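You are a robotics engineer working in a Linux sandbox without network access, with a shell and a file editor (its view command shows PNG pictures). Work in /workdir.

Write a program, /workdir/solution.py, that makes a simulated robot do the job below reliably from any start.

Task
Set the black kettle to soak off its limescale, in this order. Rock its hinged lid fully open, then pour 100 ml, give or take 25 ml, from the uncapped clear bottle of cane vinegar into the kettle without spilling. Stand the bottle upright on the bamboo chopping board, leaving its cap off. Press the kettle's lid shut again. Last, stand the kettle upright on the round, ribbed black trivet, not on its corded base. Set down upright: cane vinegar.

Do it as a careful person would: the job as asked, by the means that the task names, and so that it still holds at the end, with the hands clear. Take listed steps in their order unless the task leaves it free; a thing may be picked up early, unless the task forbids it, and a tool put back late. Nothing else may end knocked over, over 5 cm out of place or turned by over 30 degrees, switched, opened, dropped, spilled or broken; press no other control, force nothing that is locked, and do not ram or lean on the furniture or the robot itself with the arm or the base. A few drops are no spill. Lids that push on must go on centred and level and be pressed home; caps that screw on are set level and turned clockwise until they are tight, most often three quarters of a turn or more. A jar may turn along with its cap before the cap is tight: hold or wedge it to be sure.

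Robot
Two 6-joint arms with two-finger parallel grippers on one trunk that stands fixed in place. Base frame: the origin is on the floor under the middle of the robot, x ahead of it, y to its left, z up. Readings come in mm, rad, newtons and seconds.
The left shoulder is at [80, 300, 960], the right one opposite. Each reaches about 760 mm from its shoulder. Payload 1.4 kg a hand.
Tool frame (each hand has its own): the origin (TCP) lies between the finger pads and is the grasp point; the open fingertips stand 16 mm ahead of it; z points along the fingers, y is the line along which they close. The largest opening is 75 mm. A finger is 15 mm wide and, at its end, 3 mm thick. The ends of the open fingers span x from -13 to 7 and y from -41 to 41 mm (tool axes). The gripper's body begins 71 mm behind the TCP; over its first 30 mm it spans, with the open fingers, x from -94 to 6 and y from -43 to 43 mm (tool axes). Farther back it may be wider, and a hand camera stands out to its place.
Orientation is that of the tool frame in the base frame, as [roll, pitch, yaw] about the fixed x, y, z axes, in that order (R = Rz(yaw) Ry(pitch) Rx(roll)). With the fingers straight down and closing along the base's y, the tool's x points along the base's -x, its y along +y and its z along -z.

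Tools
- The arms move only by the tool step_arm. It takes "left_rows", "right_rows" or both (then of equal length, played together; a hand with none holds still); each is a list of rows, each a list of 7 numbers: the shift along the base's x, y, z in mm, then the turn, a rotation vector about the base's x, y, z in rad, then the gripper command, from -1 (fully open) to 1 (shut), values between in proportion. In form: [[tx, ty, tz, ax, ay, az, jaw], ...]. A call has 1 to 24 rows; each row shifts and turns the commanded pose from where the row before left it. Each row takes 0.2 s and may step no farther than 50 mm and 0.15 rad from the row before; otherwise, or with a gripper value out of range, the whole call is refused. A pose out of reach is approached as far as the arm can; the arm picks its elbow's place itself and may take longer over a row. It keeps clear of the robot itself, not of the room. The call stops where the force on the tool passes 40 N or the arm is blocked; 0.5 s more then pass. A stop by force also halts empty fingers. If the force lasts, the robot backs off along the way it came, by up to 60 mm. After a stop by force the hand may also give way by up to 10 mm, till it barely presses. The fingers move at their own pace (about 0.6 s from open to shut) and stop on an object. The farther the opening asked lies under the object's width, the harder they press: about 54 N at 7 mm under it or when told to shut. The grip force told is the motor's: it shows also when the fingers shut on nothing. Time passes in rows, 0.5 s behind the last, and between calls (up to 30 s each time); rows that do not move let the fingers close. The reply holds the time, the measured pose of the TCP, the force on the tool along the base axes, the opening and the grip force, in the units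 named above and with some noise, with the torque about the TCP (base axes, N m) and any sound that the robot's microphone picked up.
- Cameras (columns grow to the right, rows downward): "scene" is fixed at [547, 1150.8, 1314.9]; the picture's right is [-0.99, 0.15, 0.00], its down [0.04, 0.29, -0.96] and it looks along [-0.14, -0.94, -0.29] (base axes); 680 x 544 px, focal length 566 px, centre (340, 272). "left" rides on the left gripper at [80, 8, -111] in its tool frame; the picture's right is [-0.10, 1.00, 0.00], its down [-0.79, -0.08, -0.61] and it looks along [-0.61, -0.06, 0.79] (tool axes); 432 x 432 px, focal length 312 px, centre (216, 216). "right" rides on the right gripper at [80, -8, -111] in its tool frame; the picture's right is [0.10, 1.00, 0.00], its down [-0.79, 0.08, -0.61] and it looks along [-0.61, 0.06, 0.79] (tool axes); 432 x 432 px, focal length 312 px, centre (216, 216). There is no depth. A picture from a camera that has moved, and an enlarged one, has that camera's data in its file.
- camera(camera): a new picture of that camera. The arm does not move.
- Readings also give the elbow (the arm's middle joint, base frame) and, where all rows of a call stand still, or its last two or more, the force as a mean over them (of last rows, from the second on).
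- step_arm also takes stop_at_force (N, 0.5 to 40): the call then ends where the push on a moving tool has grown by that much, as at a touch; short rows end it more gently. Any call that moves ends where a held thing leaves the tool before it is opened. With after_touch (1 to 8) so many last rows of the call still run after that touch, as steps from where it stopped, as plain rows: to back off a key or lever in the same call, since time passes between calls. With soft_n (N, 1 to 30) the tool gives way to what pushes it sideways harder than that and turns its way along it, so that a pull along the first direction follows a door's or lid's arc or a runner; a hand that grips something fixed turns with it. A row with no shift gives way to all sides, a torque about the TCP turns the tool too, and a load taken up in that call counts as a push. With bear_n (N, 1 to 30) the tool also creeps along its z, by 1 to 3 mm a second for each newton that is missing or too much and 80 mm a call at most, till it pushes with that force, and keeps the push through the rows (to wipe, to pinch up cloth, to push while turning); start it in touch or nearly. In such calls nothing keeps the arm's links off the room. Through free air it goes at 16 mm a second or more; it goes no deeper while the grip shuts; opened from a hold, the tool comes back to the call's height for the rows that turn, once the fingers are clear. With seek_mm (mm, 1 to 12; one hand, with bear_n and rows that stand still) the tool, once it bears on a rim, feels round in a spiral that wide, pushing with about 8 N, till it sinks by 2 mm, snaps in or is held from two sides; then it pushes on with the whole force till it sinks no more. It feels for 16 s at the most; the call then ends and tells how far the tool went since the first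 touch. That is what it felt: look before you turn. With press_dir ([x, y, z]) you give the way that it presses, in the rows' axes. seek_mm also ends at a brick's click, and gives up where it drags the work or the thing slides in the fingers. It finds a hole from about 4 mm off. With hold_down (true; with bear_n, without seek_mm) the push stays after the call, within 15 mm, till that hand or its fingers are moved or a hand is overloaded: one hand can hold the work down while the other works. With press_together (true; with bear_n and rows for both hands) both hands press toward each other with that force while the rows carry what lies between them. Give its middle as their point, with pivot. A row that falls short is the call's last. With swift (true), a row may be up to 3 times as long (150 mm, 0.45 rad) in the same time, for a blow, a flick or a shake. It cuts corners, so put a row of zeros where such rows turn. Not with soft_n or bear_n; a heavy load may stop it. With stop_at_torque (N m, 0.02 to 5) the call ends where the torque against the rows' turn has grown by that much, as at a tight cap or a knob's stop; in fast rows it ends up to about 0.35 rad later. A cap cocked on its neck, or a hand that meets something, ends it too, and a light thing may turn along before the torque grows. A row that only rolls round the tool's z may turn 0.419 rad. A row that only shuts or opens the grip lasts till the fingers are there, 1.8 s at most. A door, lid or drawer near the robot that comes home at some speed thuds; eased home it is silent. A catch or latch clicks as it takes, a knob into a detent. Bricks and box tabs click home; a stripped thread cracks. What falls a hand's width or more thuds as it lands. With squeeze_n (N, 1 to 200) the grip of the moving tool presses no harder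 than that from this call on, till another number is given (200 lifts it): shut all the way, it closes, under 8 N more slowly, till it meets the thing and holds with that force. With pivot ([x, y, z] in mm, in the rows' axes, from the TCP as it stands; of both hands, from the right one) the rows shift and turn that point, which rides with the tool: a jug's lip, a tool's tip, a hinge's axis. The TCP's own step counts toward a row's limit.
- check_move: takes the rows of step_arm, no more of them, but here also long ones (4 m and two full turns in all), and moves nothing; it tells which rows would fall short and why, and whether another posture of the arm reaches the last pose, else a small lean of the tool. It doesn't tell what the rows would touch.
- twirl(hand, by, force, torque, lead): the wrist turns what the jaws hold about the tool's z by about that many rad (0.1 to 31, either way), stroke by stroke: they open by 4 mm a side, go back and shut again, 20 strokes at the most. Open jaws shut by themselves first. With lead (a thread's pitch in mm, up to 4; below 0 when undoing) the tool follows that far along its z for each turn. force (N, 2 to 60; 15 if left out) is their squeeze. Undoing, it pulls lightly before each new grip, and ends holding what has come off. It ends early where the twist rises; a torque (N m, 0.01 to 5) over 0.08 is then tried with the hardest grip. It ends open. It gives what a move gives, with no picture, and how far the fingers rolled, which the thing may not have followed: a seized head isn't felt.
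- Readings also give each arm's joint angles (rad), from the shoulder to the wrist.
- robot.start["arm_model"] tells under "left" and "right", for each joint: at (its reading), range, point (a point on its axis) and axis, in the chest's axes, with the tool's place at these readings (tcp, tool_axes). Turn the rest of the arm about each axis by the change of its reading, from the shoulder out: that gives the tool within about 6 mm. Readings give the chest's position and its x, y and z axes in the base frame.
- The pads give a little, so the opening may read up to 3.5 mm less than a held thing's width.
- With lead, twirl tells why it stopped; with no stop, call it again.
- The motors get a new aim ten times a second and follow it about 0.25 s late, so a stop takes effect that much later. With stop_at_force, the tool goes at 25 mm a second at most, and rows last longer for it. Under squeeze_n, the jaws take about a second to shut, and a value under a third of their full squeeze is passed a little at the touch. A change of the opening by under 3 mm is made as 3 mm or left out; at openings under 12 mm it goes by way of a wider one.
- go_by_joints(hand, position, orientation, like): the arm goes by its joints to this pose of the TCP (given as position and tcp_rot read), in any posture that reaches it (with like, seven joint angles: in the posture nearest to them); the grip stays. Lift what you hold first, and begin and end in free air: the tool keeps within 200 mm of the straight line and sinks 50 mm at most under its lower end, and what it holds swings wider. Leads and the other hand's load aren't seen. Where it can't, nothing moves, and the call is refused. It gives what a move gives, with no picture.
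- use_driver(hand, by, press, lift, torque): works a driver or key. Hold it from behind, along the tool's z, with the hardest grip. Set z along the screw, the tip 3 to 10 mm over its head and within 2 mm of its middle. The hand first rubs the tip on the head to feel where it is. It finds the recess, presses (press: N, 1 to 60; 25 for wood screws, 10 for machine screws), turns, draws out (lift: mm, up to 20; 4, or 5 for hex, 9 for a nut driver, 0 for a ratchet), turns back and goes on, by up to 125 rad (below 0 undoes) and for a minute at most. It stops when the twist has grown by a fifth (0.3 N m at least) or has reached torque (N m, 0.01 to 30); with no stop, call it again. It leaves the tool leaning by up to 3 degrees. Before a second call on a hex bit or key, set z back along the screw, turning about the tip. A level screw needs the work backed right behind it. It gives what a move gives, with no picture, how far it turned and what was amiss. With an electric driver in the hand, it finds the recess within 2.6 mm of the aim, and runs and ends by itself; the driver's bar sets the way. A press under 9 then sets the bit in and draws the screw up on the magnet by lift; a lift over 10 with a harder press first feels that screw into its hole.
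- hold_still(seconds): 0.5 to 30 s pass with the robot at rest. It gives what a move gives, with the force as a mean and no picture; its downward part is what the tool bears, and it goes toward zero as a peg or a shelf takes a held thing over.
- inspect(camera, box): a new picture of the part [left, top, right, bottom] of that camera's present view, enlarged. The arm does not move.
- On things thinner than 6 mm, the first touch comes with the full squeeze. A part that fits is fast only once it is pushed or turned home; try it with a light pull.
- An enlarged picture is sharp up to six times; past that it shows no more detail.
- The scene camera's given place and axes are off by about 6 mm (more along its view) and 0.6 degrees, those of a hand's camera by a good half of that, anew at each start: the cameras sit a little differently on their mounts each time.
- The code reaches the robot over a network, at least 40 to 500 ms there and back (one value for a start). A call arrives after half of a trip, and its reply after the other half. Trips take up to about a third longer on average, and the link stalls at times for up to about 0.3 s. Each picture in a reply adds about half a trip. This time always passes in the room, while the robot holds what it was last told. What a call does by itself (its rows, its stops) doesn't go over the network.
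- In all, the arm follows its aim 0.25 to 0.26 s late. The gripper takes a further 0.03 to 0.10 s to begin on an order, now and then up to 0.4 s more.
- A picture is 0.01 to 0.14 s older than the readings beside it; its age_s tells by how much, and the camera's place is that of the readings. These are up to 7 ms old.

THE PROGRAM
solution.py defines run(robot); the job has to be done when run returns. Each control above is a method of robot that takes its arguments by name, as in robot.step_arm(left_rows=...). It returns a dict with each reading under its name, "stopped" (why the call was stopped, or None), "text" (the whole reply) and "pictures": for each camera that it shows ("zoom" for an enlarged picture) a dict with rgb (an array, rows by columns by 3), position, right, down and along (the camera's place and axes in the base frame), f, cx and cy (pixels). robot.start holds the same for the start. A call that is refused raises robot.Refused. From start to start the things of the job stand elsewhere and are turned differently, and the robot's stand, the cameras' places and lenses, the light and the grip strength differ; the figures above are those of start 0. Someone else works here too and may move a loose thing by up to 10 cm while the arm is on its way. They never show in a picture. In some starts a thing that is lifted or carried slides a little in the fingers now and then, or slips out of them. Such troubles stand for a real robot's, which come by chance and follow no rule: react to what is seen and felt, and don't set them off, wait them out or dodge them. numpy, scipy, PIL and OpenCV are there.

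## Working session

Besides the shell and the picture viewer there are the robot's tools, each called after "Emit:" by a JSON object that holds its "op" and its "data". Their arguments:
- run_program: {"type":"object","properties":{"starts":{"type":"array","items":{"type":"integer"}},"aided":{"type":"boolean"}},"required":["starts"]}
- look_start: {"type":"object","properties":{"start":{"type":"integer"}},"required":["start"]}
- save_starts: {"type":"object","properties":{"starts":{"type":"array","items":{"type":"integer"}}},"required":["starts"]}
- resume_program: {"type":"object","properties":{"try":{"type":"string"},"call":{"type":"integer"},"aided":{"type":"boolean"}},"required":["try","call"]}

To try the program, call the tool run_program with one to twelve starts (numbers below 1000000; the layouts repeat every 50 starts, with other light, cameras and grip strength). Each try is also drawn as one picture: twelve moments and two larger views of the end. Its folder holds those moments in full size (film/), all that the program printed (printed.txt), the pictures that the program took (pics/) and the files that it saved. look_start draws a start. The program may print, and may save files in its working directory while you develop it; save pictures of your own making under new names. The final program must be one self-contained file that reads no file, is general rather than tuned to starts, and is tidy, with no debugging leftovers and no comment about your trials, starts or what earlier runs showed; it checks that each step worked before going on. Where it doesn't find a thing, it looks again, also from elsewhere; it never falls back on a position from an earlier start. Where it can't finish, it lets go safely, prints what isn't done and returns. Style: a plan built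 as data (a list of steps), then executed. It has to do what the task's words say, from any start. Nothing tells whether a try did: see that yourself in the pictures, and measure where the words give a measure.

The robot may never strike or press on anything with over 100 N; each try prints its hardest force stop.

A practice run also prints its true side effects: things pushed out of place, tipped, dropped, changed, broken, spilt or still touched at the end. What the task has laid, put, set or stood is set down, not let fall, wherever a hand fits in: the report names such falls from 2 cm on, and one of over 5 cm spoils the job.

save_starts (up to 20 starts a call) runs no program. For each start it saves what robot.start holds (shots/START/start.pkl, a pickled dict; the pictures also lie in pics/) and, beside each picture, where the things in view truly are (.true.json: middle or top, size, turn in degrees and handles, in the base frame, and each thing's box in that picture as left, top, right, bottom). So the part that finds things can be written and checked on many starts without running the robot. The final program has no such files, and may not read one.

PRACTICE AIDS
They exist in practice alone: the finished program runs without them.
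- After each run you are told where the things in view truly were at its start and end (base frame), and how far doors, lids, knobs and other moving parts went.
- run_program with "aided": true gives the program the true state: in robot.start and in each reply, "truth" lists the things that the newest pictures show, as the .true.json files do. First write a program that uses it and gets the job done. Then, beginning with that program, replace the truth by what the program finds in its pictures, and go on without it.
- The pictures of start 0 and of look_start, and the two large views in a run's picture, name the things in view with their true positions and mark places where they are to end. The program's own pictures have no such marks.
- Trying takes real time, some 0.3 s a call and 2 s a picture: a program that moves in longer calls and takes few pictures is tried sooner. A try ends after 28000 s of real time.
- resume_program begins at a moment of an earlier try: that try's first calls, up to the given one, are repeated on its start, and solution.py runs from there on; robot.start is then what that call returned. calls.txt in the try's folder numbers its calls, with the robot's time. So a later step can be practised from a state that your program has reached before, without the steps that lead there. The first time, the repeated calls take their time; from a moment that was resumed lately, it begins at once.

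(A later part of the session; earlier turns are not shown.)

Emit:
{"op": "run_program", "data": {"starts": [344,300,301,302,303,304,305,306,307,308,309,310]}}

```text
start 344: the program ran to its end; ended at 1408 s after 1029 calls; force stops 0; side effects: none; picture: runs/050_start344/film.png
truly, at the start (base frame, mm): kettle lid middle [532.0, -166.0, 1099.0], turned to -0.0 degrees (shut 0.0, open 82.0); cane vinegar bottle middle [690.0, 214.0, 1001.0], turned 146.0 degrees; kettle middle [529.0, -194.0, 998.0], turned -95.0 degrees; chopping board top [610.0, 520.0, 918.0], turned -90.0 degrees; trivet top [515.0, 63.0, 918.0], turned -170.0 degrees; bottle cap middle [550.0, 240.0, 909.0], turned -90.0 degrees; mug middle [530.0, -410.0, 947.0], turned -150.0 degrees; trivet middle [515.0, 63.0, 909.0], turned -170.0 degrees; spotted baking dish middle [550.0, 550.0, 939.0], turned -105.0 degrees; browned chicken drumstick middle [580.0, 514.0, 947.0], turned -90.0 degrees; browned chicken thigh middle [534.0, 590.0, 946.0], turned -90.0 degrees; bamboo chopping board middle [615.0, 519.0, 914.0], turned -92.0 degrees; crockery cupboard door middle [455.0, 337.0, 510.0], turned to 0.0 degrees (shut 0.0, open 94.0)
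truly, at the end (base frame, mm): kettle lid middle [562.0, -77.0, 1109.0], turned to -0.0 degrees (shut 0.0, open 82.0); cane vinegar bottle middle [665.0, 380.0, 1019.0], turned 147.0 degrees; kettle middle [557.0, -82.0, 1005.0], turned -94.0 degrees; chopping board top [610.0, 520.0, 918.0], turned -90.0 degrees; trivet top [515.0, 63.0, 918.0], turned -170.0 degrees; mug middle [530.0, -410.0, 947.0], turned -150.0 degrees; kettle switch middle [457.0, -81.0, 930.0], turned to -0.0 degrees (shut 0.0, open 14.0)
truly, parts that move: kettle lid turns from 0 (shut) to 82 (open) degrees: -0 at the start, -0 to 82 on the way, -0 at the end; crockery cupboard door turns from 0 (shut) to 94 (open) degrees: 0 at the start, 0 to 0 on the way, 0 at the end; kettle switch turns from 0 (shut) to 14 (open) degrees: -0 at the start, -0 to -0 on the way, -0 at the end
Trouble with 'pour 100 ml of vinegar into the kettle': the bottle has slid in the fingers
Poured 96 ml by weight
Trouble with 'stand the kettle on the trivet': the kettle has slipped from its grip
Trouble with 'stand the kettle on the trivet': the kettle is not where it was last seen
Trouble with 'stand the kettle on the trivet': the kettle is not where it was last seen
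Trouble with 'stand the kettle on the trivet': the kettle is not where it was last seen
Trouble with 'stand the kettle on the trivet': the kettle is not where it was last seen
Trouble with 'stand the kettle on the trivet': the kettle is not where it was last seen
Trouble with 'stand the kettle on the trivet': the kettle is not where it was last seen
Trouble with 'stand the kettle on the trivet': the kettle is not where it was last seen
Trouble with 'stand the kettle on the trivet': the kettle is not where it was last seen
Trouble with 'stand the kettle on the trivet': the kettle is not to be seen
Not done: stand the kettle on the trivet; see that all stands where it should

start 300: the program ran to its end; ended at 562 s after 314 calls; force stops 0; side effects: none; picture: runs/050_start300/film.png
truly, at the start (base frame, mm): kettle lid middle [484.0, -261.0, 1099.0], turned to -0.0 degrees (shut 0.0, open 82.0); cane vinegar bottle middle [594.0, 169.0, 1001.0], turned -107.0 degrees; kettle middle [469.0, -237.0, 998.0], turned 122.0 degrees; chopping board top [510.0, 470.0, 918.0], turned -90.0 degrees; trivet top [430.0, 40.0, 918.0], turned -90.0 degrees; bottle cap middle [450.0, 190.0, 909.0], turned -90.0 degrees; mug middle [430.0, -460.0, 947.0], turned -150.0 degrees; spotted baking dish middle [450.0, 500.0, 939.0], turned -105.0 degrees; browned chicken drumstick middle [480.0, 464.0, 947.0], turned -90.0 degrees; browned chicken thigh middle [434.0, 540.0, 946.0], turned -90.0 degrees; bamboo chopping board middle [515.0, 469.0, 914.0], turned -92.0 degrees; trivet middle [430.0, 40.0, 909.0], turned -90.0 degrees; kettle switch middle [539.0, -166.0, 922.0], turned to -0.0 degrees (shut 0.0, open 14.0)
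truly, at the end (base frame, mm): kettle lid middle [445.0, 29.0, 1117.0], turned to -0.0 degrees (shut 0.0, open 82.0); cane vinegar bottle middle [614.0, 307.0, 1019.0], turned -93.0 degrees; kettle middle [456.0, 3.0, 1016.0], turned -68.0 degrees; chopping board top [510.0, 470.0, 918.0], turned -90.0 degrees; mug middle [430.0, -460.0, 947.0], turned -150.0 degrees; browned chicken thigh middle [434.0, 540.0, 946.0], turned -90.0 degrees; spotted baking dish middle [450.0, 500.0, 939.0], turned -105.0 degrees
truly, parts that move: kettle lid turns from 0 (shut) to 82 (open) degrees: -0 at the start, -0 to 82 on the way, -0 at the end; kettle switch turns from 0 (shut) to 14 (open) degrees: -0 at the start, -0 to -0 on the way, 0 at the end
Poured 102 ml by weight
Done

start 301: the program ran to its end; ended at 477 s after 299 calls; force stops 0; side effects: none; picture: runs/050_start301/film.png
truly, at the start (base frame, mm): kettle lid middle [520.0, -240.0, 1099.0], turned to -0.0 degrees (shut 0.0, open 82.0); cane vinegar bottle middle [666.0, 137.0, 1001.0], turned 17.0 degrees; kettle middle [535.0, -216.0, 998.0], turned 60.0 degrees; chopping board top [610.0, 470.0, 918.0], turned -90.0 degrees; trivet top [503.0, 23.0, 918.0], turned -1.0 degrees; bottle cap middle [550.0, 190.0, 909.0], turned -90.0 degrees; mug middle [530.0, -460.0, 947.0], turned -150.0 degrees; spotted baking dish middle [550.0, 500.0, 939.0], turned -105.0 degrees; kettle switch middle [630.0, -243.0, 922.0], turned to -0.0 degrees (shut 0.0, open 14.0); trivet middle [503.0, 23.0, 909.0], turned -1.0 degrees; browned chicken drumstick middle [580.0, 464.0, 947.0], turned -90.0 degrees; browned chicken thigh middle [534.0, 540.0, 946.0], turned -90.0 degrees;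 bamboo chopping board middle [615.0, 469.0, 914.0], turned -92.0 degrees; crockery cupboard door middle [455.0, 287.0, 510.0], turned to 0.0 degrees (shut 0.0, open 94.0)
truly, at the end (base frame, mm): kettle lid middle [509.0, 16.0, 1117.0], turned to -0.0 degrees (shut 0.0, open 82.0); cane vinegar bottle middle [691.0, 321.0, 1019.0], turned 33.0 degrees; kettle middle [518.0, -11.0, 1016.0], turned -69.0 degrees; chopping board top [610.0, 470.0, 918.0], turned -90.0 degrees; kettle switch middle [437.0, -68.0, 940.0], turned to 0.0 degrees (shut 0.0, open 14.0); mug middle [530.0, -460.0, 947.0], turned -150.0 degrees
truly, parts that move: kettle lid turns from 0 (shut) to 82 (open) degrees: -0 at the start, -0 to 82 on the way, -0 at the end; kettle switch turns from 0 (shut) to 14 (open) degrees: -0 at the start, -0 to -0 on the way, 0 at the end; crockery cupboard door turns from 0 (shut) to 94 (open) degrees: 0 at the start, 0 to 0 on the way, 0 at the end
Poured 93 ml by weight
Done

start 302: the program ran to its end; ended at 445 s after 282 calls; force stops 0; side effects: none; picture: runs/050_start302/film.png
truly, at the start (base frame, mm): kettle lid middle [487.0, -148.0, 1099.0], turned to -0.0 degrees (shut 0.0, open 82.0); cane vinegar bottle middle [614.0, 156.0, 1001.0], turned 85.0 degrees; kettle middle [473.0, -173.0, 998.0], turned -118.0 degrees; trivet top [466.0, 86.0, 918.0], turned 170.0 degrees; kettle switch middle [377.0, -148.0, 922.0], turned to -0.0 degrees (shut 0.0, open 14.0); bottle cap middle [500.0, 240.0, 909.0], turned -90.0 degrees; mug middle [480.0, -410.0, 947.0], turned -150.0 degrees; trivet middle [466.0, 86.0, 909.0], turned 170.0 degrees; spotted baking dish middle [500.0, 550.0, 939.0], turned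 -105.0 degrees; browned chicken drumstick middle [530.0, 514.0, 947.0], turned -90.0 degrees; bamboo chopping board middle [565.0, 519.0, 914.0], turned -92.0 degrees; browned chicken thigh middle [484.0, 590.0, 946.0], turned -90.0 degrees; crockery cupboard door middle [405.0, 337.0, 510.0], turned to 0.0 degrees (shut 0.0, open 94.0); kettle base middle [749.0, -337.0, 911.0], turned 180.0 degrees
truly, at the end (base frame, mm): kettle lid middle [475.0, 74.0, 1117.0], turned to -0.0 degrees (shut 0.0, open 82.0); cane vinegar bottle middle [645.0, 370.0, 1019.0], turned 107.0 degrees; kettle middle [484.0, 48.0, 1016.0], turned -69.0 degrees; mug middle [480.0, -410.0, 947.0], turned -150.0 degrees
truly, parts that move: kettle lid turns from 0 (shut) to 82 (open) degrees: -0 at the start, -0 to 82 on the way, -0 at the end; kettle switch turns from 0 (shut) to 14 (open) degrees: -0 at the start, -0 to -0 on the way, 0 at the end; crockery cupboard door turns from 0 (shut) to 94 (open) degrees: 0 at the start, 0 to 0 on the way, 0 at the end
Poured 93 ml by weight
Done

start 303: the program ran to its end; ended at 454 s after 294 calls; force stops 0; side effects: none; picture: runs/050_start303/film.png
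truly, at the start (base frame, mm): kettle lid middle [490.0, -139.0, 1099.0], turned to -0.0 degrees (shut 0.0, open 82.0); cane vinegar bottle middle [615.0, 121.0, 1001.0], turned 74.0 degrees; kettle middle [518.0, -139.0, 998.0], turned 2.0 degrees; chopping board top [560.0, 520.0, 918.0], turned -90.0 degrees; trivet top [446.0, 89.0, 918.0], turned 87.0 degrees; bottle cap middle [500.0, 240.0, 909.0], turned -90.0 degrees; mug middle [480.0, -410.0, 947.0], turned -150.0 degrees; trivet middle [446.0, 89.0, 909.0], turned 87.0 degrees; spotted baking dish middle [500.0, 550.0, 939.0], turned -105.0 degrees; browned chicken drumstick middle [530.0, 514.0, 947.0], turned -90.0 degrees; bamboo chopping board middle [565.0, 519.0, 914.0], turned -92.0 degrees; browned chicken thigh middle [484.0, 590.0, 946.0], turned -90.0 degrees; crockery cupboard door middle [405.0, 337.0, 510.0], turned to 0.0 degrees (shut 0.0, open 94.0); kettle base middle [749.0, -337.0, 911.0], turned 180.0 degrees
truly, at the end (base frame, mm): kettle lid middle [456.0, 76.0, 1117.0], turned to -0.0 degrees (shut 0.0, open 82.0); cane vinegar bottle middle [669.0, 374.0, 1019.0], turned 98.0 degrees; kettle middle [467.0, 50.0, 1016.0], turned -67.0 degrees; chopping board top [560.0, 520.0, 918.0], turned -90.0 degrees; mug middle [480.0, -410.0, 947.0], turned -150.0 degrees
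truly, parts that move: kettle lid turns from 0 (shut) to 82 (open) degrees: -0 at the start, -0 to 82 on the way, -0 at the end; crockery cupboard door turns from 0 (shut) to 94 (open) degrees: 0 at the start, 0 to 0 on the way, 0 at the end; kettle switch turns from 0 (shut) to 14 (open) degrees: -0 at the start, -0 to -0 on the way, 0 at the end
Poured 111 ml by weight
Done

start 304: the program ran to its end; ended at 640 s after 374 calls; force stops 0; side effects: none; picture: runs/050_start304/film.png
truly, at the start (base frame, mm): kettle lid middle [613.0, -324.0, 1099.0], turned to -0.0 degrees (shut 0.0, open 82.0); cane vinegar bottle middle [715.0, -61.0, 1001.0], turned -178.0 degrees; kettle middle [588.0, -336.0, 998.0], turned -154.0 degrees; chopping board top [660.0, 370.0, 918.0], turned -90.0 degrees; trivet top [560.0, -46.0, 918.0], turned -7.0 degrees; kettle switch middle [523.0, -260.0, 922.0], turned to -0.0 degrees (shut 0.0, open 14.0); trivet middle [560.0, -46.0, 909.0], turned -7.0 degrees; spotted baking dish middle [600.0, 400.0, 939.0], turned -105.0 degrees; browned chicken thigh middle [584.0, 440.0, 946.0], turned -90.0 degrees; mug middle [580.0, -560.0, 947.0], turned -150.0 degrees; browned chicken drumstick middle [630.0, 364.0, 947.0], turned -90.0 degrees; bottle cap middle [600.0, 90.0, 909.0], turned -90.0 degrees; bamboo chopping board middle [665.0, 369.0, 914.0], turned -92.0 degrees; crockery cupboard door middle [505.0, 187.0, 510.0], turned to 0.0 degrees (shut 0.0, open 94.0)
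truly, at the end (base frame, mm): kettle lid middle [570.0, -57.0, 1117.0], turned to -0.0 degrees (shut 0.0, open 82.0); cane vinegar bottle middle [752.0, 214.0, 1019.0], turned -157.0 degrees; kettle middle [575.0, -84.0, 1016.0], turned -78.0 degrees; chopping board top [660.0, 370.0, 918.0], turned -90.0 degrees; kettle switch middle [486.0, -128.0, 940.0], turned to 0.0 degrees (shut 0.0, open 14.0)
truly, parts that move: kettle lid turns from 0 (shut) to 82 (open) degrees: -0 at the start, -0 to 82 on the way, -0 at the end; kettle switch turns from 0 (shut) to 14 (open) degrees: -0 at the start, -0 to -0 on the way, 0 at the end; crockery cupboard door turns from 0 (shut) to 94 (open) degrees: 0 at the start, 0 to 0 on the way, 0 at the end
Trouble with 'turn the kettle so that its lid and handle are in reach': the right fingers closed to 0 mm
Trouble with 'turn the kettle so that its lid and handle are in reach': the right fingers closed to 0 mm
Poured 103 ml by weight
Done

start 305: the program ran to its end; ended at 1362 s after 735 calls; force stops 0; side effects: none; picture: runs/050_start305/film.png
truly, at the start (base frame, mm): kettle lid middle [562.0, -161.0, 1099.0], turned to -0.0 degrees (shut 0.0, open 82.0); cane vinegar bottle middle [558.0, 176.0, 1001.0], turned 81.0 degrees; kettle middle [562.0, -189.0, 998.0], turned -87.0 degrees; chopping board top [560.0, 520.0, 918.0], turned -90.0 degrees; bottle cap middle [500.0, 240.0, 909.0], turned -90.0 degrees; spotted baking dish middle [500.0, 550.0, 939.0], turned -105.0 degrees; browned chicken drumstick middle [530.0, 514.0, 947.0], turned -90.0 degrees; trivet middle [510.0, 35.0, 909.0], turned -2.0 degrees; bamboo chopping board middle [565.0, 519.0, 914.0], turned -92.0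 degrees; browned chicken thigh middle [484.0, 590.0, 946.0], turned -90.0 degrees; crockery cupboard door middle [405.0, 337.0, 510.0], turned to 0.0 degrees (shut 0.0, open 94.0); kettle base middle [749.0, -337.0, 911.0], turned 180.0 degrees
truly, at the end (base frame, mm): kettle lid middle [563.0, -213.0, 1156.0], turned to 81.8 degrees (shut 0.0, open 82.0); cane vinegar bottle middle [551.0, 38.0, 1019.0], turned 51.0 degrees; kettle middle [562.0, -191.0, 998.0], turned -88.0 degrees; chopping board top [560.0, 520.0, 918.0], turned -90.0 degrees; trivet top [510.0, 35.0, 918.0], turned -2.0 degrees; kettle switch middle [466.0, -217.0, 922.0], turned to 0.0 degrees (shut 0.0, open 14.0); mug middle [480.0, -410.0, 947.0], turned -150.0 degrees
truly, parts that move: kettle lid turns from 0 (shut) to 82 (open) degrees: -0 at the start, -0 to 82 on the way, 81.8 at the end; crockery cupboard door turns from 0 (shut) to 94 (open) degrees: 0 at the start, 0 to 0 on the way, 0 at the end; kettle switch turns from 0 (shut) to 14 (open) degrees: -0 at the start, -0 to -0 on the way, 0 at the end
Trouble with 'pass the bottle to the pouring hand by way of the trivet': the left arm stopped: stopped in row 6 (left hand): the held thing left the tool; the commanded pose is now the measured one
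Trouble with 'pour 100 ml of vinegar into the kettle': the bottle does not sit in the fingers as it should
Trouble with 'pour 100 ml of vinegar into the kettle': the bottle does not sit in the fingers as it should
Trouble with 'pour 100 ml of vinegar into the kettle': the bottle has slid in the fingers
Trouble with 'pour 100 ml of vinegar into the kettle': the bottle does not sit in the fingers as it should
Trouble with 'pour 100 ml of vinegar into the kettle': the bottle does not sit in the fingers as it should
Trouble with 'pour 100 ml of vinegar into the kettle': the bottle does not sit in the fingers as it should
Trouble with 'pour 100 ml of vinegar into the kettle': the bottle does not sit in the fingers as it should
Trouble with 'pour 100 ml of vinegar into the kettle': the bottle does not sit in the fingers as it should
Trouble with 'pour 100 ml of vinegar into the kettle': the bottle does not sit in the fingers as it should
Trouble with 'pour 100 ml of vinegar into the kettle': the bottle does not sit in the fingers as it should
Not done: pour 100 ml of vinegar into the kettle; stand the bottle on the chopping board; press the lid shut; stand the kettle on the trivet; see that all stands where it should

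start 306: the program ran to its end; ended at 584 s after 308 calls; force stops 0; side effects: none; picture: runs/050_start306/film.png
truly, at the start (base frame, mm): kettle lid middle [537.0, -231.0, 1099.0], turned to -0.0 degrees (shut 0.0, open 82.0); cane vinegar bottle middle [639.0, 143.0, 1001.0], turned 73.0 degrees; kettle middle [525.0, -206.0, 998.0], turned 117.0 degrees; trivet top [471.0, 53.0, 918.0], turned 11.0 degrees; bottle cap middle [500.0, 190.0, 909.0], turned -90.0 degrees; mug middle [480.0, -460.0, 947.0], turned -150.0 degrees; spotted baking dish middle [500.0, 500.0, 939.0], turned -105.0 degrees; browned chicken drumstick middle [530.0, 464.0, 947.0], turned -90.0 degrees; trivet middle [471.0, 53.0, 909.0], turned 11.0 degrees; browned chicken thigh middle [484.0, 540.0, 946.0], turned -90.0 degrees; bamboo chopping board middle [565.0, 469.0, 914.0], turned -92.0 degrees; kettle switch middle [600.0, -141.0, 922.0], turned to -0.0 degrees (shut 0.0, open 14.0); crockery cupboard door middle [405.0, 287.0, 510.0], turned to 0.0 degrees (shut 0.0, open 94.0)
truly, at the end (base frame, mm): kettle lid middle [477.0, 41.0, 1117.0], turned to -0.0 degrees (shut 0.0, open 82.0); cane vinegar bottle middle [631.0, 325.0, 1019.0], turned 91.0 degrees; kettle middle [487.0, 14.0, 1016.0], turned -68.0 degrees; mug middle [480.0, -460.0, 947.0], turned -150.0 degrees
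truly, parts that move: kettle lid turns from 0 (shut) to 82 (open) degrees: -0 at the start, -0 to 82 on the way, -0 at the end; kettle switch turns from 0 (shut) to 14 (open) degrees: -0 at the start, -0 to -0 on the way, 0 at the end; crockery cupboard door turns from 0 (shut) to 94 (open) degrees: 0 at the start, 0 to 0 on the way, 0 at the end
Poured 99 ml by weight
Done

start 307: the program ran to its end; ended at 501 s after 288 calls; force stops 0; side effects: none; picture: runs/050_start307/film.png
truly, at the start (base frame, mm): kettle lid middle [551.0, -203.0, 1099.0], turned to -0.0 degrees (shut 0.0, open 82.0); cane vinegar bottle middle [658.0, 183.0, 1001.0], turned -13.0 degrees; kettle middle [556.0, -231.0, 998.0], turned -79.0 degrees; chopping board top [610.0, 470.0, 918.0], turned -90.0 degrees; bottle cap middle [550.0, 190.0, 909.0], turned -90.0 degrees; mug middle [530.0, -460.0, 947.0], turned -150.0 degrees; spotted baking dish middle [550.0, 500.0, 939.0], turned -105.0 degrees; browned chicken drumstick middle [580.0, 464.0, 947.0], turned -90.0 degrees; browned chicken thigh middle [534.0, 540.0, 946.0], turned -90.0 degrees; trivet middle [529.0, 33.0, 909.0], turned -174.0 degrees; bamboo chopping board middle [615.0, 469.0, 914.0], turned -92.0 degrees; crockery cupboard door middle [455.0, 287.0, 510.0], turned to 0.0 degrees (shut 0.0, open 94.0)
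truly, at the end (base frame, mm): kettle lid middle [534.0, 22.0, 1117.0], turned to -0.0 degrees (shut 0.0, open 82.0); cane vinegar bottle middle [658.0, 311.0, 1019.0], turned -10.0 degrees; kettle middle [543.0, -4.0, 1016.0], turned -72.0 degrees; chopping board top [610.0, 470.0, 918.0], turned -90.0 degrees; kettle switch middle [459.0, -58.0, 940.0], turned to 0.0 degrees (shut 0.0, open 14.0); mug middle [530.0, -460.0, 947.0], turned -150.0 degrees
truly, parts that move: kettle lid turns from 0 (shut) to 82 (open) degrees: -0 at the start, -0 to 82 on the way, -0 at the end; crockery cupboard door turns from 0 (shut) to 94 (open) degrees: 0 at the start, 0 to 0 on the way, 0 at the end; kettle switch turns from 0 (shut) to 14 (open) degrees: -0 at the start, -0 to -0 on the way, 0 at the end
Poured 97 ml by weight
Done

start 308: the program ran to its end; ended at 473 s after 302 calls; force stops 0; side effects: none; picture: runs/050_start308/film.png
truly, at the start (base frame, mm): kettle lid middle [558.0, -307.0, 1099.0], turned to -0.0 degrees (shut 0.0, open 82.0); cane vinegar bottle middle [749.0, 46.0, 1001.0], turned 92.0 degrees; kettle middle [585.0, -300.0, 998.0], turned 14.0 degrees; chopping board top [660.0, 370.0, 918.0], turned -90.0 degrees; trivet top [580.0, -60.0, 918.0], turned -90.0 degrees; spotted baking dish middle [601.0, 400.0, 939.0], turned -105.0 degrees; browned chicken thigh middle [584.0, 440.0, 946.0], turned -90.0 degrees; browned chicken drumstick middle [630.0, 364.0, 947.0], turned -90.0 degrees; bamboo chopping board middle [665.0, 369.0, 914.0], turned -92.0 degrees; bottle cap middle [600.0, 90.0, 909.0], turned -90.0 degrees; trivet middle [580.0, -60.0, 909.0], turned -90.0 degrees; crockery cupboard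 door middle [505.0, 187.0, 510.0], turned to 0.0 degrees (shut 0.0, open 94.0)
truly, at the end (base frame, mm): kettle lid middle [586.0, -68.0, 1117.0], turned to -0.0 degrees (shut 0.0, open 82.0); cane vinegar bottle middle [786.0, 205.0, 1019.0], turned 103.0 degrees; kettle middle [590.0, -96.0, 1016.0], turned -81.0 degrees; chopping board top [660.0, 370.0, 918.0], turned -90.0 degrees; kettle switch middle [498.0, -135.0, 940.0], turned to 0.0 degrees (shut 0.0, open 14.0)
truly, parts that move: kettle lid turns from 0 (shut) to 82 (open) degrees: -0 at the start, -0 to 82 on the way, -0 at the end; crockery cupboard door turns from 0 (shut) to 94 (open) degrees: 0 at the start, 0 to 0 on the way, 0 at the end; kettle switch turns from 0 (shut) to 14 (open) degrees: -0 at the start, -0 to -0 on the way, 0 at the end
Poured 90 ml by weight
Done

start 309: the program ran to its end; ended at 477 s after 297 calls; force stops 0; side effects: none; picture: runs/050_start309/film.png
truly, at the start (base frame, mm): kettle lid middle [578.0, -241.0, 1099.0], turned to -0.0 degrees (shut 0.0, open 82.0); cane vinegar bottle middle [674.0, 135.0, 1001.0], turned 78.0 degrees; kettle middle [550.0, -239.0, 998.0], turned 176.0 degrees; chopping board top [610.0, 420.0, 918.0], turned -90.0 degrees; trivet top [512.0, -4.0, 918.0], turned -11.0 degrees; kettle switch middle [533.0, -140.0, 922.0], turned to -0.0 degrees (shut 0.0, open 14.0); spotted baking dish middle [550.0, 450.0, 939.0], turned -105.0 degrees; bottle cap middle [550.0, 140.0, 909.0], turned -90.0 degrees; browned chicken thigh middle [534.0, 490.0, 946.0], turned -90.0 degrees; browned chicken drumstick middle [580.0, 414.0, 947.0], turned -90.0 degrees; bamboo chopping board middle [615.0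, 419.0, 914.0], turned -92.0 degrees; trivet middle [512.0, -4.0, 909.0], turned -11.0 degrees; crockery cupboard door middle [455.0, 237.0, 510.0], turned to 0.0 degrees (shut 0.0, open 94.0)
truly, at the end (base frame, mm): kettle lid middle [521.0, -15.0, 1117.0], turned to -0.0 degrees (shut 0.0, open 82.0); cane vinegar bottle middle [703.0, 272.0, 1019.0], turned 90.0 degrees; kettle middle [529.0, -42.0, 1016.0], turned -72.0 degrees; chopping board top [610.0, 420.0, 918.0], turned -90.0 degrees; kettle switch middle [445.0, -95.0, 940.0], turned to 0.0 degrees (shut 0.0, open 14.0); mug middle [530.0, -510.0, 947.0], turned -150.0 degrees
truly, parts that move: kettle lid turns from 0 (shut) to 82 (open) degrees: -0 at the start, -0 to 82 on the way, -0 at the end; kettle switch turns from 0 (shut) to 14 (open) degrees: -0 at the start, -0 to -0 on the way, 0 at the end; crockery cupboard door turns from 0 (shut) to 94 (open) degrees: 0 at the start, 0 to 0 on the way, 0 at the end
Poured 95 ml by weight
Done

start 310: the program ran to its end; ended at 426 s after 271 calls; force stops 0; side effects: none; picture: runs/050_start310/film.png
truly, at the start (base frame, mm): kettle lid middle [491.0, -198.0, 1099.0], turned to -0.0 degrees (shut 0.0, open 82.0); cane vinegar bottle middle [656.0, 161.0, 1001.0], turned -16.0 degrees; kettle middle [518.0, -206.0, 998.0], turned -17.0 degrees; chopping board top [560.0, 470.0, 918.0], turned -90.0 degrees; trivet top [457.0, 20.0, 918.0], turned -101.0 degrees; bottle cap middle [500.0, 190.0, 909.0], turned -90.0 degrees; mug middle [480.0, -460.0, 947.0], turned -150.0 degrees; spotted baking dish middle [500.0, 500.0, 939.0], turned -105.0 degrees; browned chicken drumstick middle [530.0, 464.0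, 947.0], turned -90.0 degrees; browned chicken thigh middle [484.0, 540.0, 946.0], turned -90.0 degrees; bamboo chopping board middle [565.0, 469.0, 914.0], turned -92.0 degrees; trivet middle [457.0, 20.0, 909.0], turned -101.0 degrees; crockery cupboard door middle [405.0, 287.0, 510.0], turned to 0.0 degrees (shut 0.0, open 94.0)
truly, at the end (base frame, mm): kettle lid middle [465.0, 8.0, 1117.0], turned to -0.0 degrees (shut 0.0, open 82.0); cane vinegar bottle middle [655.0, 286.0, 1019.0], turned -5.0 degrees; kettle middle [473.0, -19.0, 1016.0], turned -71.0 degrees; chopping board top [560.0, 470.0, 918.0], turned -90.0 degrees; kettle switch middle [390.0, -73.0, 940.0], turned to 0.0 degrees (shut 0.0, open 14.0); mug middle [480.0, -460.0, 947.0], turned -150.0 degrees; browned chicken thigh middle [484.0, 540.0, 946.0], turned -90.0 degrees
truly, parts that move: kettle lid turns from 0 (shut) to 82 (open) degrees: -0 at the start, -0 to 82 on the way, -0 at the end; crockery cupboard door turns from 0 (shut) to 94 (open) degrees: 0 at the start, 0 to 0 on the way, 0 at the end; kettle switch turns from 0 (shut) to 14 (open) degrees: -0 at the start, -0 to -0 on the way, 0 at the end
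Poured 90 ml by weight
Done
```

```bash
cd /workdir && cat src/eyes.py; ls runs/050_start305/pics | grep png | tr '\n' ' '
```

```text
# ---------------------------------------------------------------- looking

WORK_AREA = ((320, 840), (-480, 330))
BOARD_SIZE = (460, 372)
STEADY, SHAKY = 0.003, 0.04
FINGER = np.array([[-50.6, 39.9, -35.2], [-18.5, 37.9, 1.7], [-5.6, 37.8, 15.8], [6.2, 38.2, 16.6],
                   [4.8, 41.0, 14.2], [5.0, 45.4, -11.3], [5.8, 57.4, -41.7]])

# The joints' readings are off in ways that turn the hand more than they shift it, and by some play besides.
OFFSET_MODES = np.radians([[0, 1.9, -2.4, 2.4, 0, 0], [-0.9, 0, 0, 0, 1.7, 0], [0, 0, 0, 0, 0, 2.5]])
JOINT_PLAY = np.radians([0.3, 0.3, 0.4, 0.6, 0.6, 0.5])


def peaks(scores, places, spacing, count):
    """The numbers of the highest scores whose places lie some way apart, the best first."""
    scores, found = scores.copy(), []
    for _ in range(count):
        found.append(np.argmax(scores))
        scores[np.linalg.norm(places - places[found[-1]], axis=1) < spacing] = -np.inf
    return found


def search(picture, thing):
    """A thing at its likeliest places within the work area, the best first."""
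    (x0, x1), (y0, y1) = WORK_AREA
    places = np.mgrid[x0:x1:thing.grain, y0:y1:thing.grain].reshape(2, -1).T
    facing = np.arctan2(*(picture.pose[:2, 3] - places).T[::-1])
    poses = np.tile(np.eye(4), (len(places), 1, 1))
    poses[:, :3, :3] = Rotation.from_rotvec(np.outer(facing, Z)).as_matrix()
    poses[:, :2, 3], poses[:, 2, 3] = places, COUNTER
    to_camera = np.linalg.inv(picture.pose) @ poses
    model = to_camera[np.argmin(np.linalg.norm(places - places.mean(0), axis=1))]
    changes = to_camera @ np.linalg.inv(model)
    scores = scan(picture, thing.round_marks((model, model)), (model, model), changes, 0.4 * thing.grain)
    return [thing.at(poses[peak]) for peak in peaks(scores, places, 60.0, 5)]


def slid(picture, thing, marks_of, slack, depth):
    """The thing where a picture bears out its marks best: within slack (mm) sideways and depth along the view."""
    span, sight = np.arange(-slack, slack + 1, 0.7 * thing.grain), unit(thing.centre() - picture.pose[:3, 3])
    shifts = np.array([(u, v, 0) + w * sight for u in span for v in span for w in np.arange(-depth, depth + 1, 20)])
    changes, here = np.tile(np.eye(4), (len(shifts), 1, 1)), thing.seen_from(picture.pose)
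    changes[:, :3, 3] = shifts @ picture.pose[:3, :3]
    best = shifts[np.argmax(scan(picture, marks_of(here), here, changes, 0.7 * thing.grain))]
    return thing.at(shifted(thing.pose, best), thing.lid)


def turnings(picture, kettle):
    """The kettle turned as it is, and in those ways in which it and its lid cover the most dark and least light."""
    grey = cv2.GaussianBlur(picture.rgb.mean(2).astype(np.float32), (0, 0), 1) + 10
    own = np.median(sample(grey, picture.project(kettle.place() + np.mgrid[-40:41:8, -40:41:8, 20:181:16].T)))
    dark = picture.seen * np.clip(4 * np.log(1.6 * own / grey), -1, 1)
    ways = list(itertools.product((0.0, LID_OPEN), np.radians(range(0, 360, 5))))
    guesses = [kettle.at(kettle.moved((0, 0, yaw)), lid) for lid, yaw in ways]
    scores = np.array([dark[picture.cover(guess.parts(*guess.seen_from(picture.pose)))].sum() for guess in guesses])
    tops = peaks(scores, np.array([heading(yaw) + lid * Z for lid, yaw in ways]), 0.33, 8)
    return [guesses[k] for k in (0, len(ways) // 2, *tops) if scores[k] > scores.max() - 0.12 * abs(scores.max())]


def locate(picture, thing, slack, depth, wobble):
    """A sighting of the thing near its pose, or None. Wobble (rad) is the doubt about how the camera points."""
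    thing = slid(picture, thing, thing.marks, slack, depth)

    def posed(x):
        return thing.at(nudged(thing.pose, x, thing.middle * Z), thing.lid + x[6])

    spread = np.r_[30, 30, 0.5 + 0.3 * depth, wobble, wobble, np.array([0.25, 0.02]) * thing.has_front + 1e-4]
    x, share = fit([picture], thing.marks, lambda x: posed(x).seen_from(picture.pose), np.zeros(7), spread,
                   (8, 5, 3, 2, 1.5))
    found = posed(x)
    found.share, found.picture, found.view = share, picture, found.seen_from(picture.pose)[0]
    return found if share >= Thing.least_share else None


def recognise(guesses, close_up, wobble, depth=60.0):
    """A sighting from the first of some guesses at a thing's place that a close picture bears out, or None."""
    for guess in guesses:
        picture = close_up(guess)
        guess = slid(picture, guess, guess.round_marks, 30.0, depth)
        rivals = turnings(picture, guess) if guess.has_front else [guess]
        found = [locate(picture, rival, 15.0, depth, wobble) for rival in rivals]
        found = [rival for rival in found if rival and rival.genuine(picture)]
        if found:
            return max(found, key=lambda r: (r.share - 0.4) * len(r.marks(r.seen_from(picture.pose))[0].points))
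    return None


def free_spot(picture, near):
    """A place on the chopping board with bare wood all round it, or None."""
    level, cell = COUNTER + LEDGE, 4.0
    colours = cv2.GaussianBlur(np.log(picture.rgb.astype(np.float32) + 8), (0, 0), 1)
    pixels = picture.project(np.mgrid[400:800:10, -400:200:10, level:level + 1].reshape(3, -1).T)
    plain = sample(colours, pixels)[sample(picture.seen, pixels, cv2.BORDER_CONSTANT) > 0.99]
    red, green, blue = (colours - np.median(plain[plain[:, 1] >= np.median(plain[:, 1])], 0)).transpose(2, 0, 1)
    wood = picture.seen * ((red - blue > 0.09) & (red - green > 0.03) & (red > -0.5))
    u, v = np.mgrid[-520:520:cell, -520:520:cell]
    sizes = [tuple(int((side + rim) / cell) | 1 for side in BOARD_SIZE) for rim in (-48, 0, 48)]

    def board_at(yaw):
        places = u[..., None] * heading(yaw) + v[..., None] * heading(yaw + np.pi / 2) + (580, 380, level)
        bare = sample(wood, picture.project(places), cv2.BORDER_CONSTANT)
        core, whole, wider = (cv2.boxFilter(bare, -1, size, normalize=False, borderType=cv2.BORDER_CONSTANT)
                              for size in sizes)
        scores = (2 * whole - core - wider) / (np.prod(sizes[1]) - np.prod(sizes[0]))
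        middle = np.unravel_index(np.argmax(scores), scores.shape)
        inside = (abs(v - v[middle]) < BOARD_SIZE[0] / 2 - 20) & (abs(u - u[middle]) < BOARD_SIZE[1] / 2 - 20)
        return scores[middle], places, ((bare > 0.5) & inside).astype(np.uint8)

    score, places, bare = max(map(board_at, np.arange(0, np.pi, np.pi / 60)), key=lambda board: board[0])
    room = cell * cv2.distanceTransform(cv2.medianBlur(bare, 7), cv2.DIST_L2, 5)
    best = np.unravel_index(np.argmax(np.minimum(room, 70) - 0.12 * np.linalg.norm(places - near, axis=2)), room.shape)
    return places[best] if score > 0.12 and room[best] > 36 else None


class SceneCamera:
    """The fixed camera: it finds things anywhere on the counter, to a centimetre or two."""

    def __init__(self, link):
        self.link = link
        self.whole = Picture(link.start["pictures"]["scene"])
        self.given = self.whole.pose

    def take(self):
        return Picture(self.link.call("camera", camera="scene")["pictures"]["scene"], self.whole.pose)

    def zoom(self, points):
        pixels, size = self.whole.project(points), np.array(self.whole.rgb.shape[1::-1])
        low = np.clip(pixels.min(0), 0, size - 20)
        box = [int(v) for v in (*low, *np.clip(pixels.max(0), low + 20, size))]
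        return Picture(self.link.call("inspect", camera="scene", box=box)["pictures"]["zoom"], self.whole.pose)

    def close_up(self, thing):
        corners = np.array([(s, 0, t) for s in (-1, 1) for t in (-1, 1)]) * thing.size
        return self.zoom(thing.centre() + corners)

    def find(self, thing):
        """The best sighting of a thing, where it was or anywhere else; None if there is none."""
        found = [] if thing.pose is None else [recognise([thing], self.close_up, STEADY, 20.0)]
        if not any(sighting and sighting.share > 0.62 for sighting in found):
            area = [(x, y, z) for x in WORK_AREA[0] for y in WORK_AREA[1] for z in (COUNTER, COUNTER + 260)]
            found.append(recognise(search(self.zoom(area), thing), self.close_up, STEADY))
        return max(found, key=lambda sighting: sighting.share if sighting else 0)

    def confirm(self, thing, covering, depth):
        """A sighting of a thing near its pose, or None. What the covering parts hide is left out."""
        picture = self.close_up(thing)
        picture.hide([carry(np.linalg.inv(picture.pose), part) for part in covering])
        return locate(picture, thing, 30.0, depth, STEADY)

    def shift_since(self, sighting, covering):
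        """How far a thing has moved since a sighting (mm)."""
        before = sighting.at(self.whole.pose @ sighting.view, sighting.lid)
        found = self.confirm(before, covering, 0.0)
        self.link.note("unmoved", found, before)
        return np.linalg.norm(found.place() - before.place()) if found else np.inf

    def calibrate(self, found):
        """Things of known size show how the camera truly points."""
        spread = np.concatenate([[4, 4, 4, 0.007, 0.007, 0.007]] + [[40, 40, 0.1]] * len(found))

        def pixels(thing, view):
            return self.whole.pixels(carry(view, thing.corners()))

        def misses(x):
            camera = np.linalg.inv(nudged(self.given, x[:6]))
            off = [pixels(thing, camera @ thing.moved(x[6 + 3 * k:])) - pixels(thing, thing.view)
                   for k, thing in enumerate(found)]
            return np.r_[np.ravel(off) / 0.3, x / spread]

        x = least_squares(misses, 0 * spread, x_scale=spread).x
        self.whole.pose = nudged(self.given, x[:6])
        for k, thing in enumerate(found):
            thing.pose = thing.moved(x[6 + 3 * k:])


class HandCamera:
    """The camera on a gripper: it shows where a thing is from the fingers, and how the hand truly points."""

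    def __init__(self, link, arm):
        self.link, self.arm, self.doubt = link, arm, 1.0
        side = 1 if arm.hand == "left" else -1
        right, along = unit([-0.0975 * side, 0.9952, 0]), np.array([-0.6093, -0.0597 * side, 0.7907])
        along = unit(along - right * (along @ right))
        self.mount = frame(np.c_[right, np.cross(along, right), along], [80.3, 8 * side, -110.8])

    def shoot(self):
        return self.link.call("camera", camera=self.arm.hand)["pictures"][self.arm.hand]

    def calibrate(self):
        """The open fingers' outlines, at the start and now, show how the camera sits on its mount."""
        run = np.r_[0, np.cumsum(np.linalg.norm(np.diff(FINGER, axis=0), axis=1))]
        at = np.arange(0.5, run[-1] - 1, 1.5)
        a, b = (np.stack([np.interp(at + d, run, c) for c in FINGER.T], 1) for d in (0, 0.5))
        marks = Marks(np.vstack([a, a * (1, -1, 1)]), np.vstack([b, (2 * a - b) * (1, -1, 1)]))
        pictures = [Picture(self.link.start["pictures"][self.arm.hand]), Picture(self.shoot())]
        x, share = fit(pictures, lambda _: [marks], lambda x: [np.linalg.inv(nudged(self.mount, x))] * 2, np.zeros(6),
                       [2.5, 2.5, 2.5, 0.004, 0.004, 0.004], (7, 5, 3, 2, 1.5, 1))
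        if share > 0.5:
            self.mount = nudged(self.mount, x)

    def take(self):
        """A picture in which the gripper counts as unseen."""
        picture = Picture(self.shoot(), self.arm.pose() @ self.mount)
        finger = np.vstack([FINGER, [[6, 66, -60], [-60, 66, -70], [-60, 40, -45]]])
        finger = finger + Y * (self.arm.reading("finger_gap") - 75) / 2
        body = [[8, -90, -64], [8, 90, -64], [-90, 90, -80], [-90, -90, -80]]
        picture.hide([carry(np.linalg.inv(self.mount), part) for part in (finger, finger * (1, -1, 1), body)])
        return picture

    def find_front(self, thing):
        """Correct which way a thing and its lid are turned, however far off that is."""
        found = recognise([thing], lambda _: self.take(), SHAKY)
        self.link.note("front", found and np.degrees([wrap(found.yaw() - thing.yaw()), found.lid, found.share / 57.3]))
        if found:
            thing.pose, thing.lid = frame(turn(found.yaw() * Z), thing.place()), found.lid

    def look(self, thing, slack, twist=0.1, swing=0.03):
        """Correct a thing's pose and the arm's offsets from a picture.
        Slack (mm), twist and swing (rad) are the doubts about the thing's place, yaw and lid."""
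        arm, picture = self.arm, self.take()
        modes = np.linalg.cholesky(self.doubt ** 2 * OFFSET_MODES.T @ OFFSET_MODES + np.diag(JOINT_PLAY ** 2))
        here = thing.seen_from(picture.pose)
        middle = carry(here[0], thing.middle * Z)
        span = np.linspace(-1, 1, 29) * (0.03 + 0.08 * self.doubt + 2 * slack / middle[2])
        steps = np.array([(*(1.3 * slack * depth * unit(middle)), u, v, 0.05 * self.doubt * roll)
                          for u in span for v in span for roll in (-1, 0, 1) for depth in (-1, 0, 1)])
        changes = np.tile(np.eye(4), (len(steps), 1, 1))
        changes[:, :3, :3], changes[:, :3, 3] = Rotation.from_rotvec(steps[:, 3:]).as_matrix(), steps[:, :3]
        scores = scan(picture, thing.marks(here), here, changes, 2.0)
        spread = np.r_[np.ones(6), slack, slack, np.array([twist, swing]) * thing.has_front + 1e-4]

        def to_camera(x):
            return thing.seen_from(arm.pose(modes @ x[:6]) @ self.mount, x[6:])

        def fit_from(peak, yaw):
            def misses(x):
                off = carry(to_camera(x)[0], thing.corners()) - carry(changes[peak] @ here[0], thing.corners())
                return np.r_[(off / (1.4, 1.4, 8)).ravel(), x / spread]

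            start = least_squares(misses, np.zeros(10), x_scale=spread, max_nfev=8).x + yaw * np.eye(10)[8]
            return fit([picture], thing.marks, to_camera, start, spread, (7, 6, 4, 3, 2, 1.5, 1.2))

        best, *others = peaks(scores, steps[:, 3:5], 0.025, 9)
        fits = [fit_from(best, yaw) for yaw in (0, 2 * twist, -2 * twist)[:3 if thing.has_front and twist > 0.1 else 1]]
        if fits[0][1] < 0.66:
            fits += [fit_from(peak, 0) for peak in others]
        x, share = max(fits, key=lambda outcome: outcome[1] - 0.004 * np.sum((outcome[0] / spread) ** 2))
        self.link.note("look", picture, to_camera(x), thing, x, spread, share)
        if share < thing.least_share or np.abs(x / spread).max() > 5:
            raise Trouble(f"the {thing.name} is not where it was last seen")
        arm.correct(modes @ x[:6])
        thing.pose, thing.lid, thing.doubt = thing.moved(x[6:]), thing.lid + x[9], 0.0
        self.doubt = 0.3

    def look_at_load(self):
        """Correct the pose that the held thing has in the fingers."""
        load, picture = self.arm.load, self.take()

        def seat_of(x):
            return frame(turn(x[3:]), x[:3]) @ load.seat

        def to_camera(x):
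            return [np.linalg.inv(self.mount) @ seat_of(x)] * 2

        here = to_camera(np.zeros(6))
        guesses = np.array([(u, 0, v + 0.2 * u, 0, a, 0) for u in range(-12, 61, 2) for v in range(-8, 9, 2)
                            for a in (-0.08, -0.04, 0, 0.04, 0.08)])
        changes = np.array([to_camera(guess)[0] for guess in guesses]) @ np.linalg.inv(here[0])
        best = guesses[np.argmax(scan(picture, load.thing.marks(here), here, changes, 2.0))]
        x, share = fit([picture], load.thing.marks, to_camera, best, [25, 1, 6, 0.01, 0.04, 0.01], (4, 3, 2, 1.5))
        self.link.note("seat", picture, to_camera(x), load.thing, x, share)
        if share < load.thing.least_share:
            raise Trouble(f"the {load.thing.name} does not sit in the fingers as it should")
        load.seat = seat_of(x * (1, 0, 1, 0, 1, 0))
000_left.png 000_right.png 000_scene.png 004_right.png 008_left.png 010_zoom.png 012_zoom.png 013_zoom.png 014_zoom.png 015_zoom.png 016_zoom.png 019_right.png 022_right.png 023_right.png 026_right.png 029_right.png 040_right.png 063_left.png 065_left.png 069_left.png 083_zoom.png 084_zoom.png 085_zoom.png 087_right.png 091_left.png 094_left.png 097_left.png 108_left.png 111_zoom.png 122_left.png 125_right.png 126_right.png 128_zoom.png 130_right.png 134_right.png 137_right.png 147_right.png 164_zoom.png 165_zoom.png 166_zoom.png 169_right.png 171_right.png 172_right.png 173_zoom.png 175_right.png 179_right.png 182_right.png 190_right.png 212_zoom.png 213_zoom.png 214_zoom.png 216_right.png 218_right.png 219_right.png 220_zoom.png 222_right.png 226_right.png 229_right.png 236_right.png 250_right.png 263_right.png 265_zoom.png 289_right.png 291_zoom.png 315_right.png 331_zoom.png 332_zoom.png 333_zoom.png 335_right.png 339_left.png 341_left.png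 344_left.png 351_left.png 353_zoom.png 363_left.png 366_right.png 367_right.png 368_zoom.png 370_right.png 372_right.png 375_right.png 384_right.png 399_zoom.png 400_zoom.png 401_zoom.png 403_right.png 405_right.png 406_right.png 407_zoom.png 409_right.png 411_right.png 415_right.png 425_right.png 437_right.png 454_zoom.png 455_zoom.png 456_zoom.png 457_zoom.png 458_zoom.png 460_right.png 463_left.png 466_left.png 470_left.png 476_left.png 479_zoom.png 487_left.png 490_right.png 491_right.png 493_zoom.png 495_right.png 497_right.png 500_right.png 508_right.png 524_zoom.png 525_zoom.png 526_zoom.png 528_right.png 530_right.png 531_right.png 532_zoom.png 534_right.png 536_right.png 540_right.png 550_right.png 564_zoom.png 565_zoom.png 566_zoom.png 568_right.png 570_right.png 571_right.png 572_zoom.png 574_right.png 577_right.png 580_right.png 587_right.png 599_right.png 612_right.png 614_zoom.png 637_right.png 650_zoom.png 651_zoom.png 652_zoom.png 654_right.png 657_left.png 660_left.png 663_left.png 672_left.png 674_zoom.png 685_left.png 688_right.png 689_right.png 690_zoom.png 692_right.png 694_right.png 698_right.png 707_right.png 719_right.png 732_right.png 747_zoom.png 748_zoom.png 749_zoom.png 751_right.png 753_right.png 754_right.png 755_zoom.png 757_right.png 759_right.png 762_right.png 770_right.png 783_right.png 
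```

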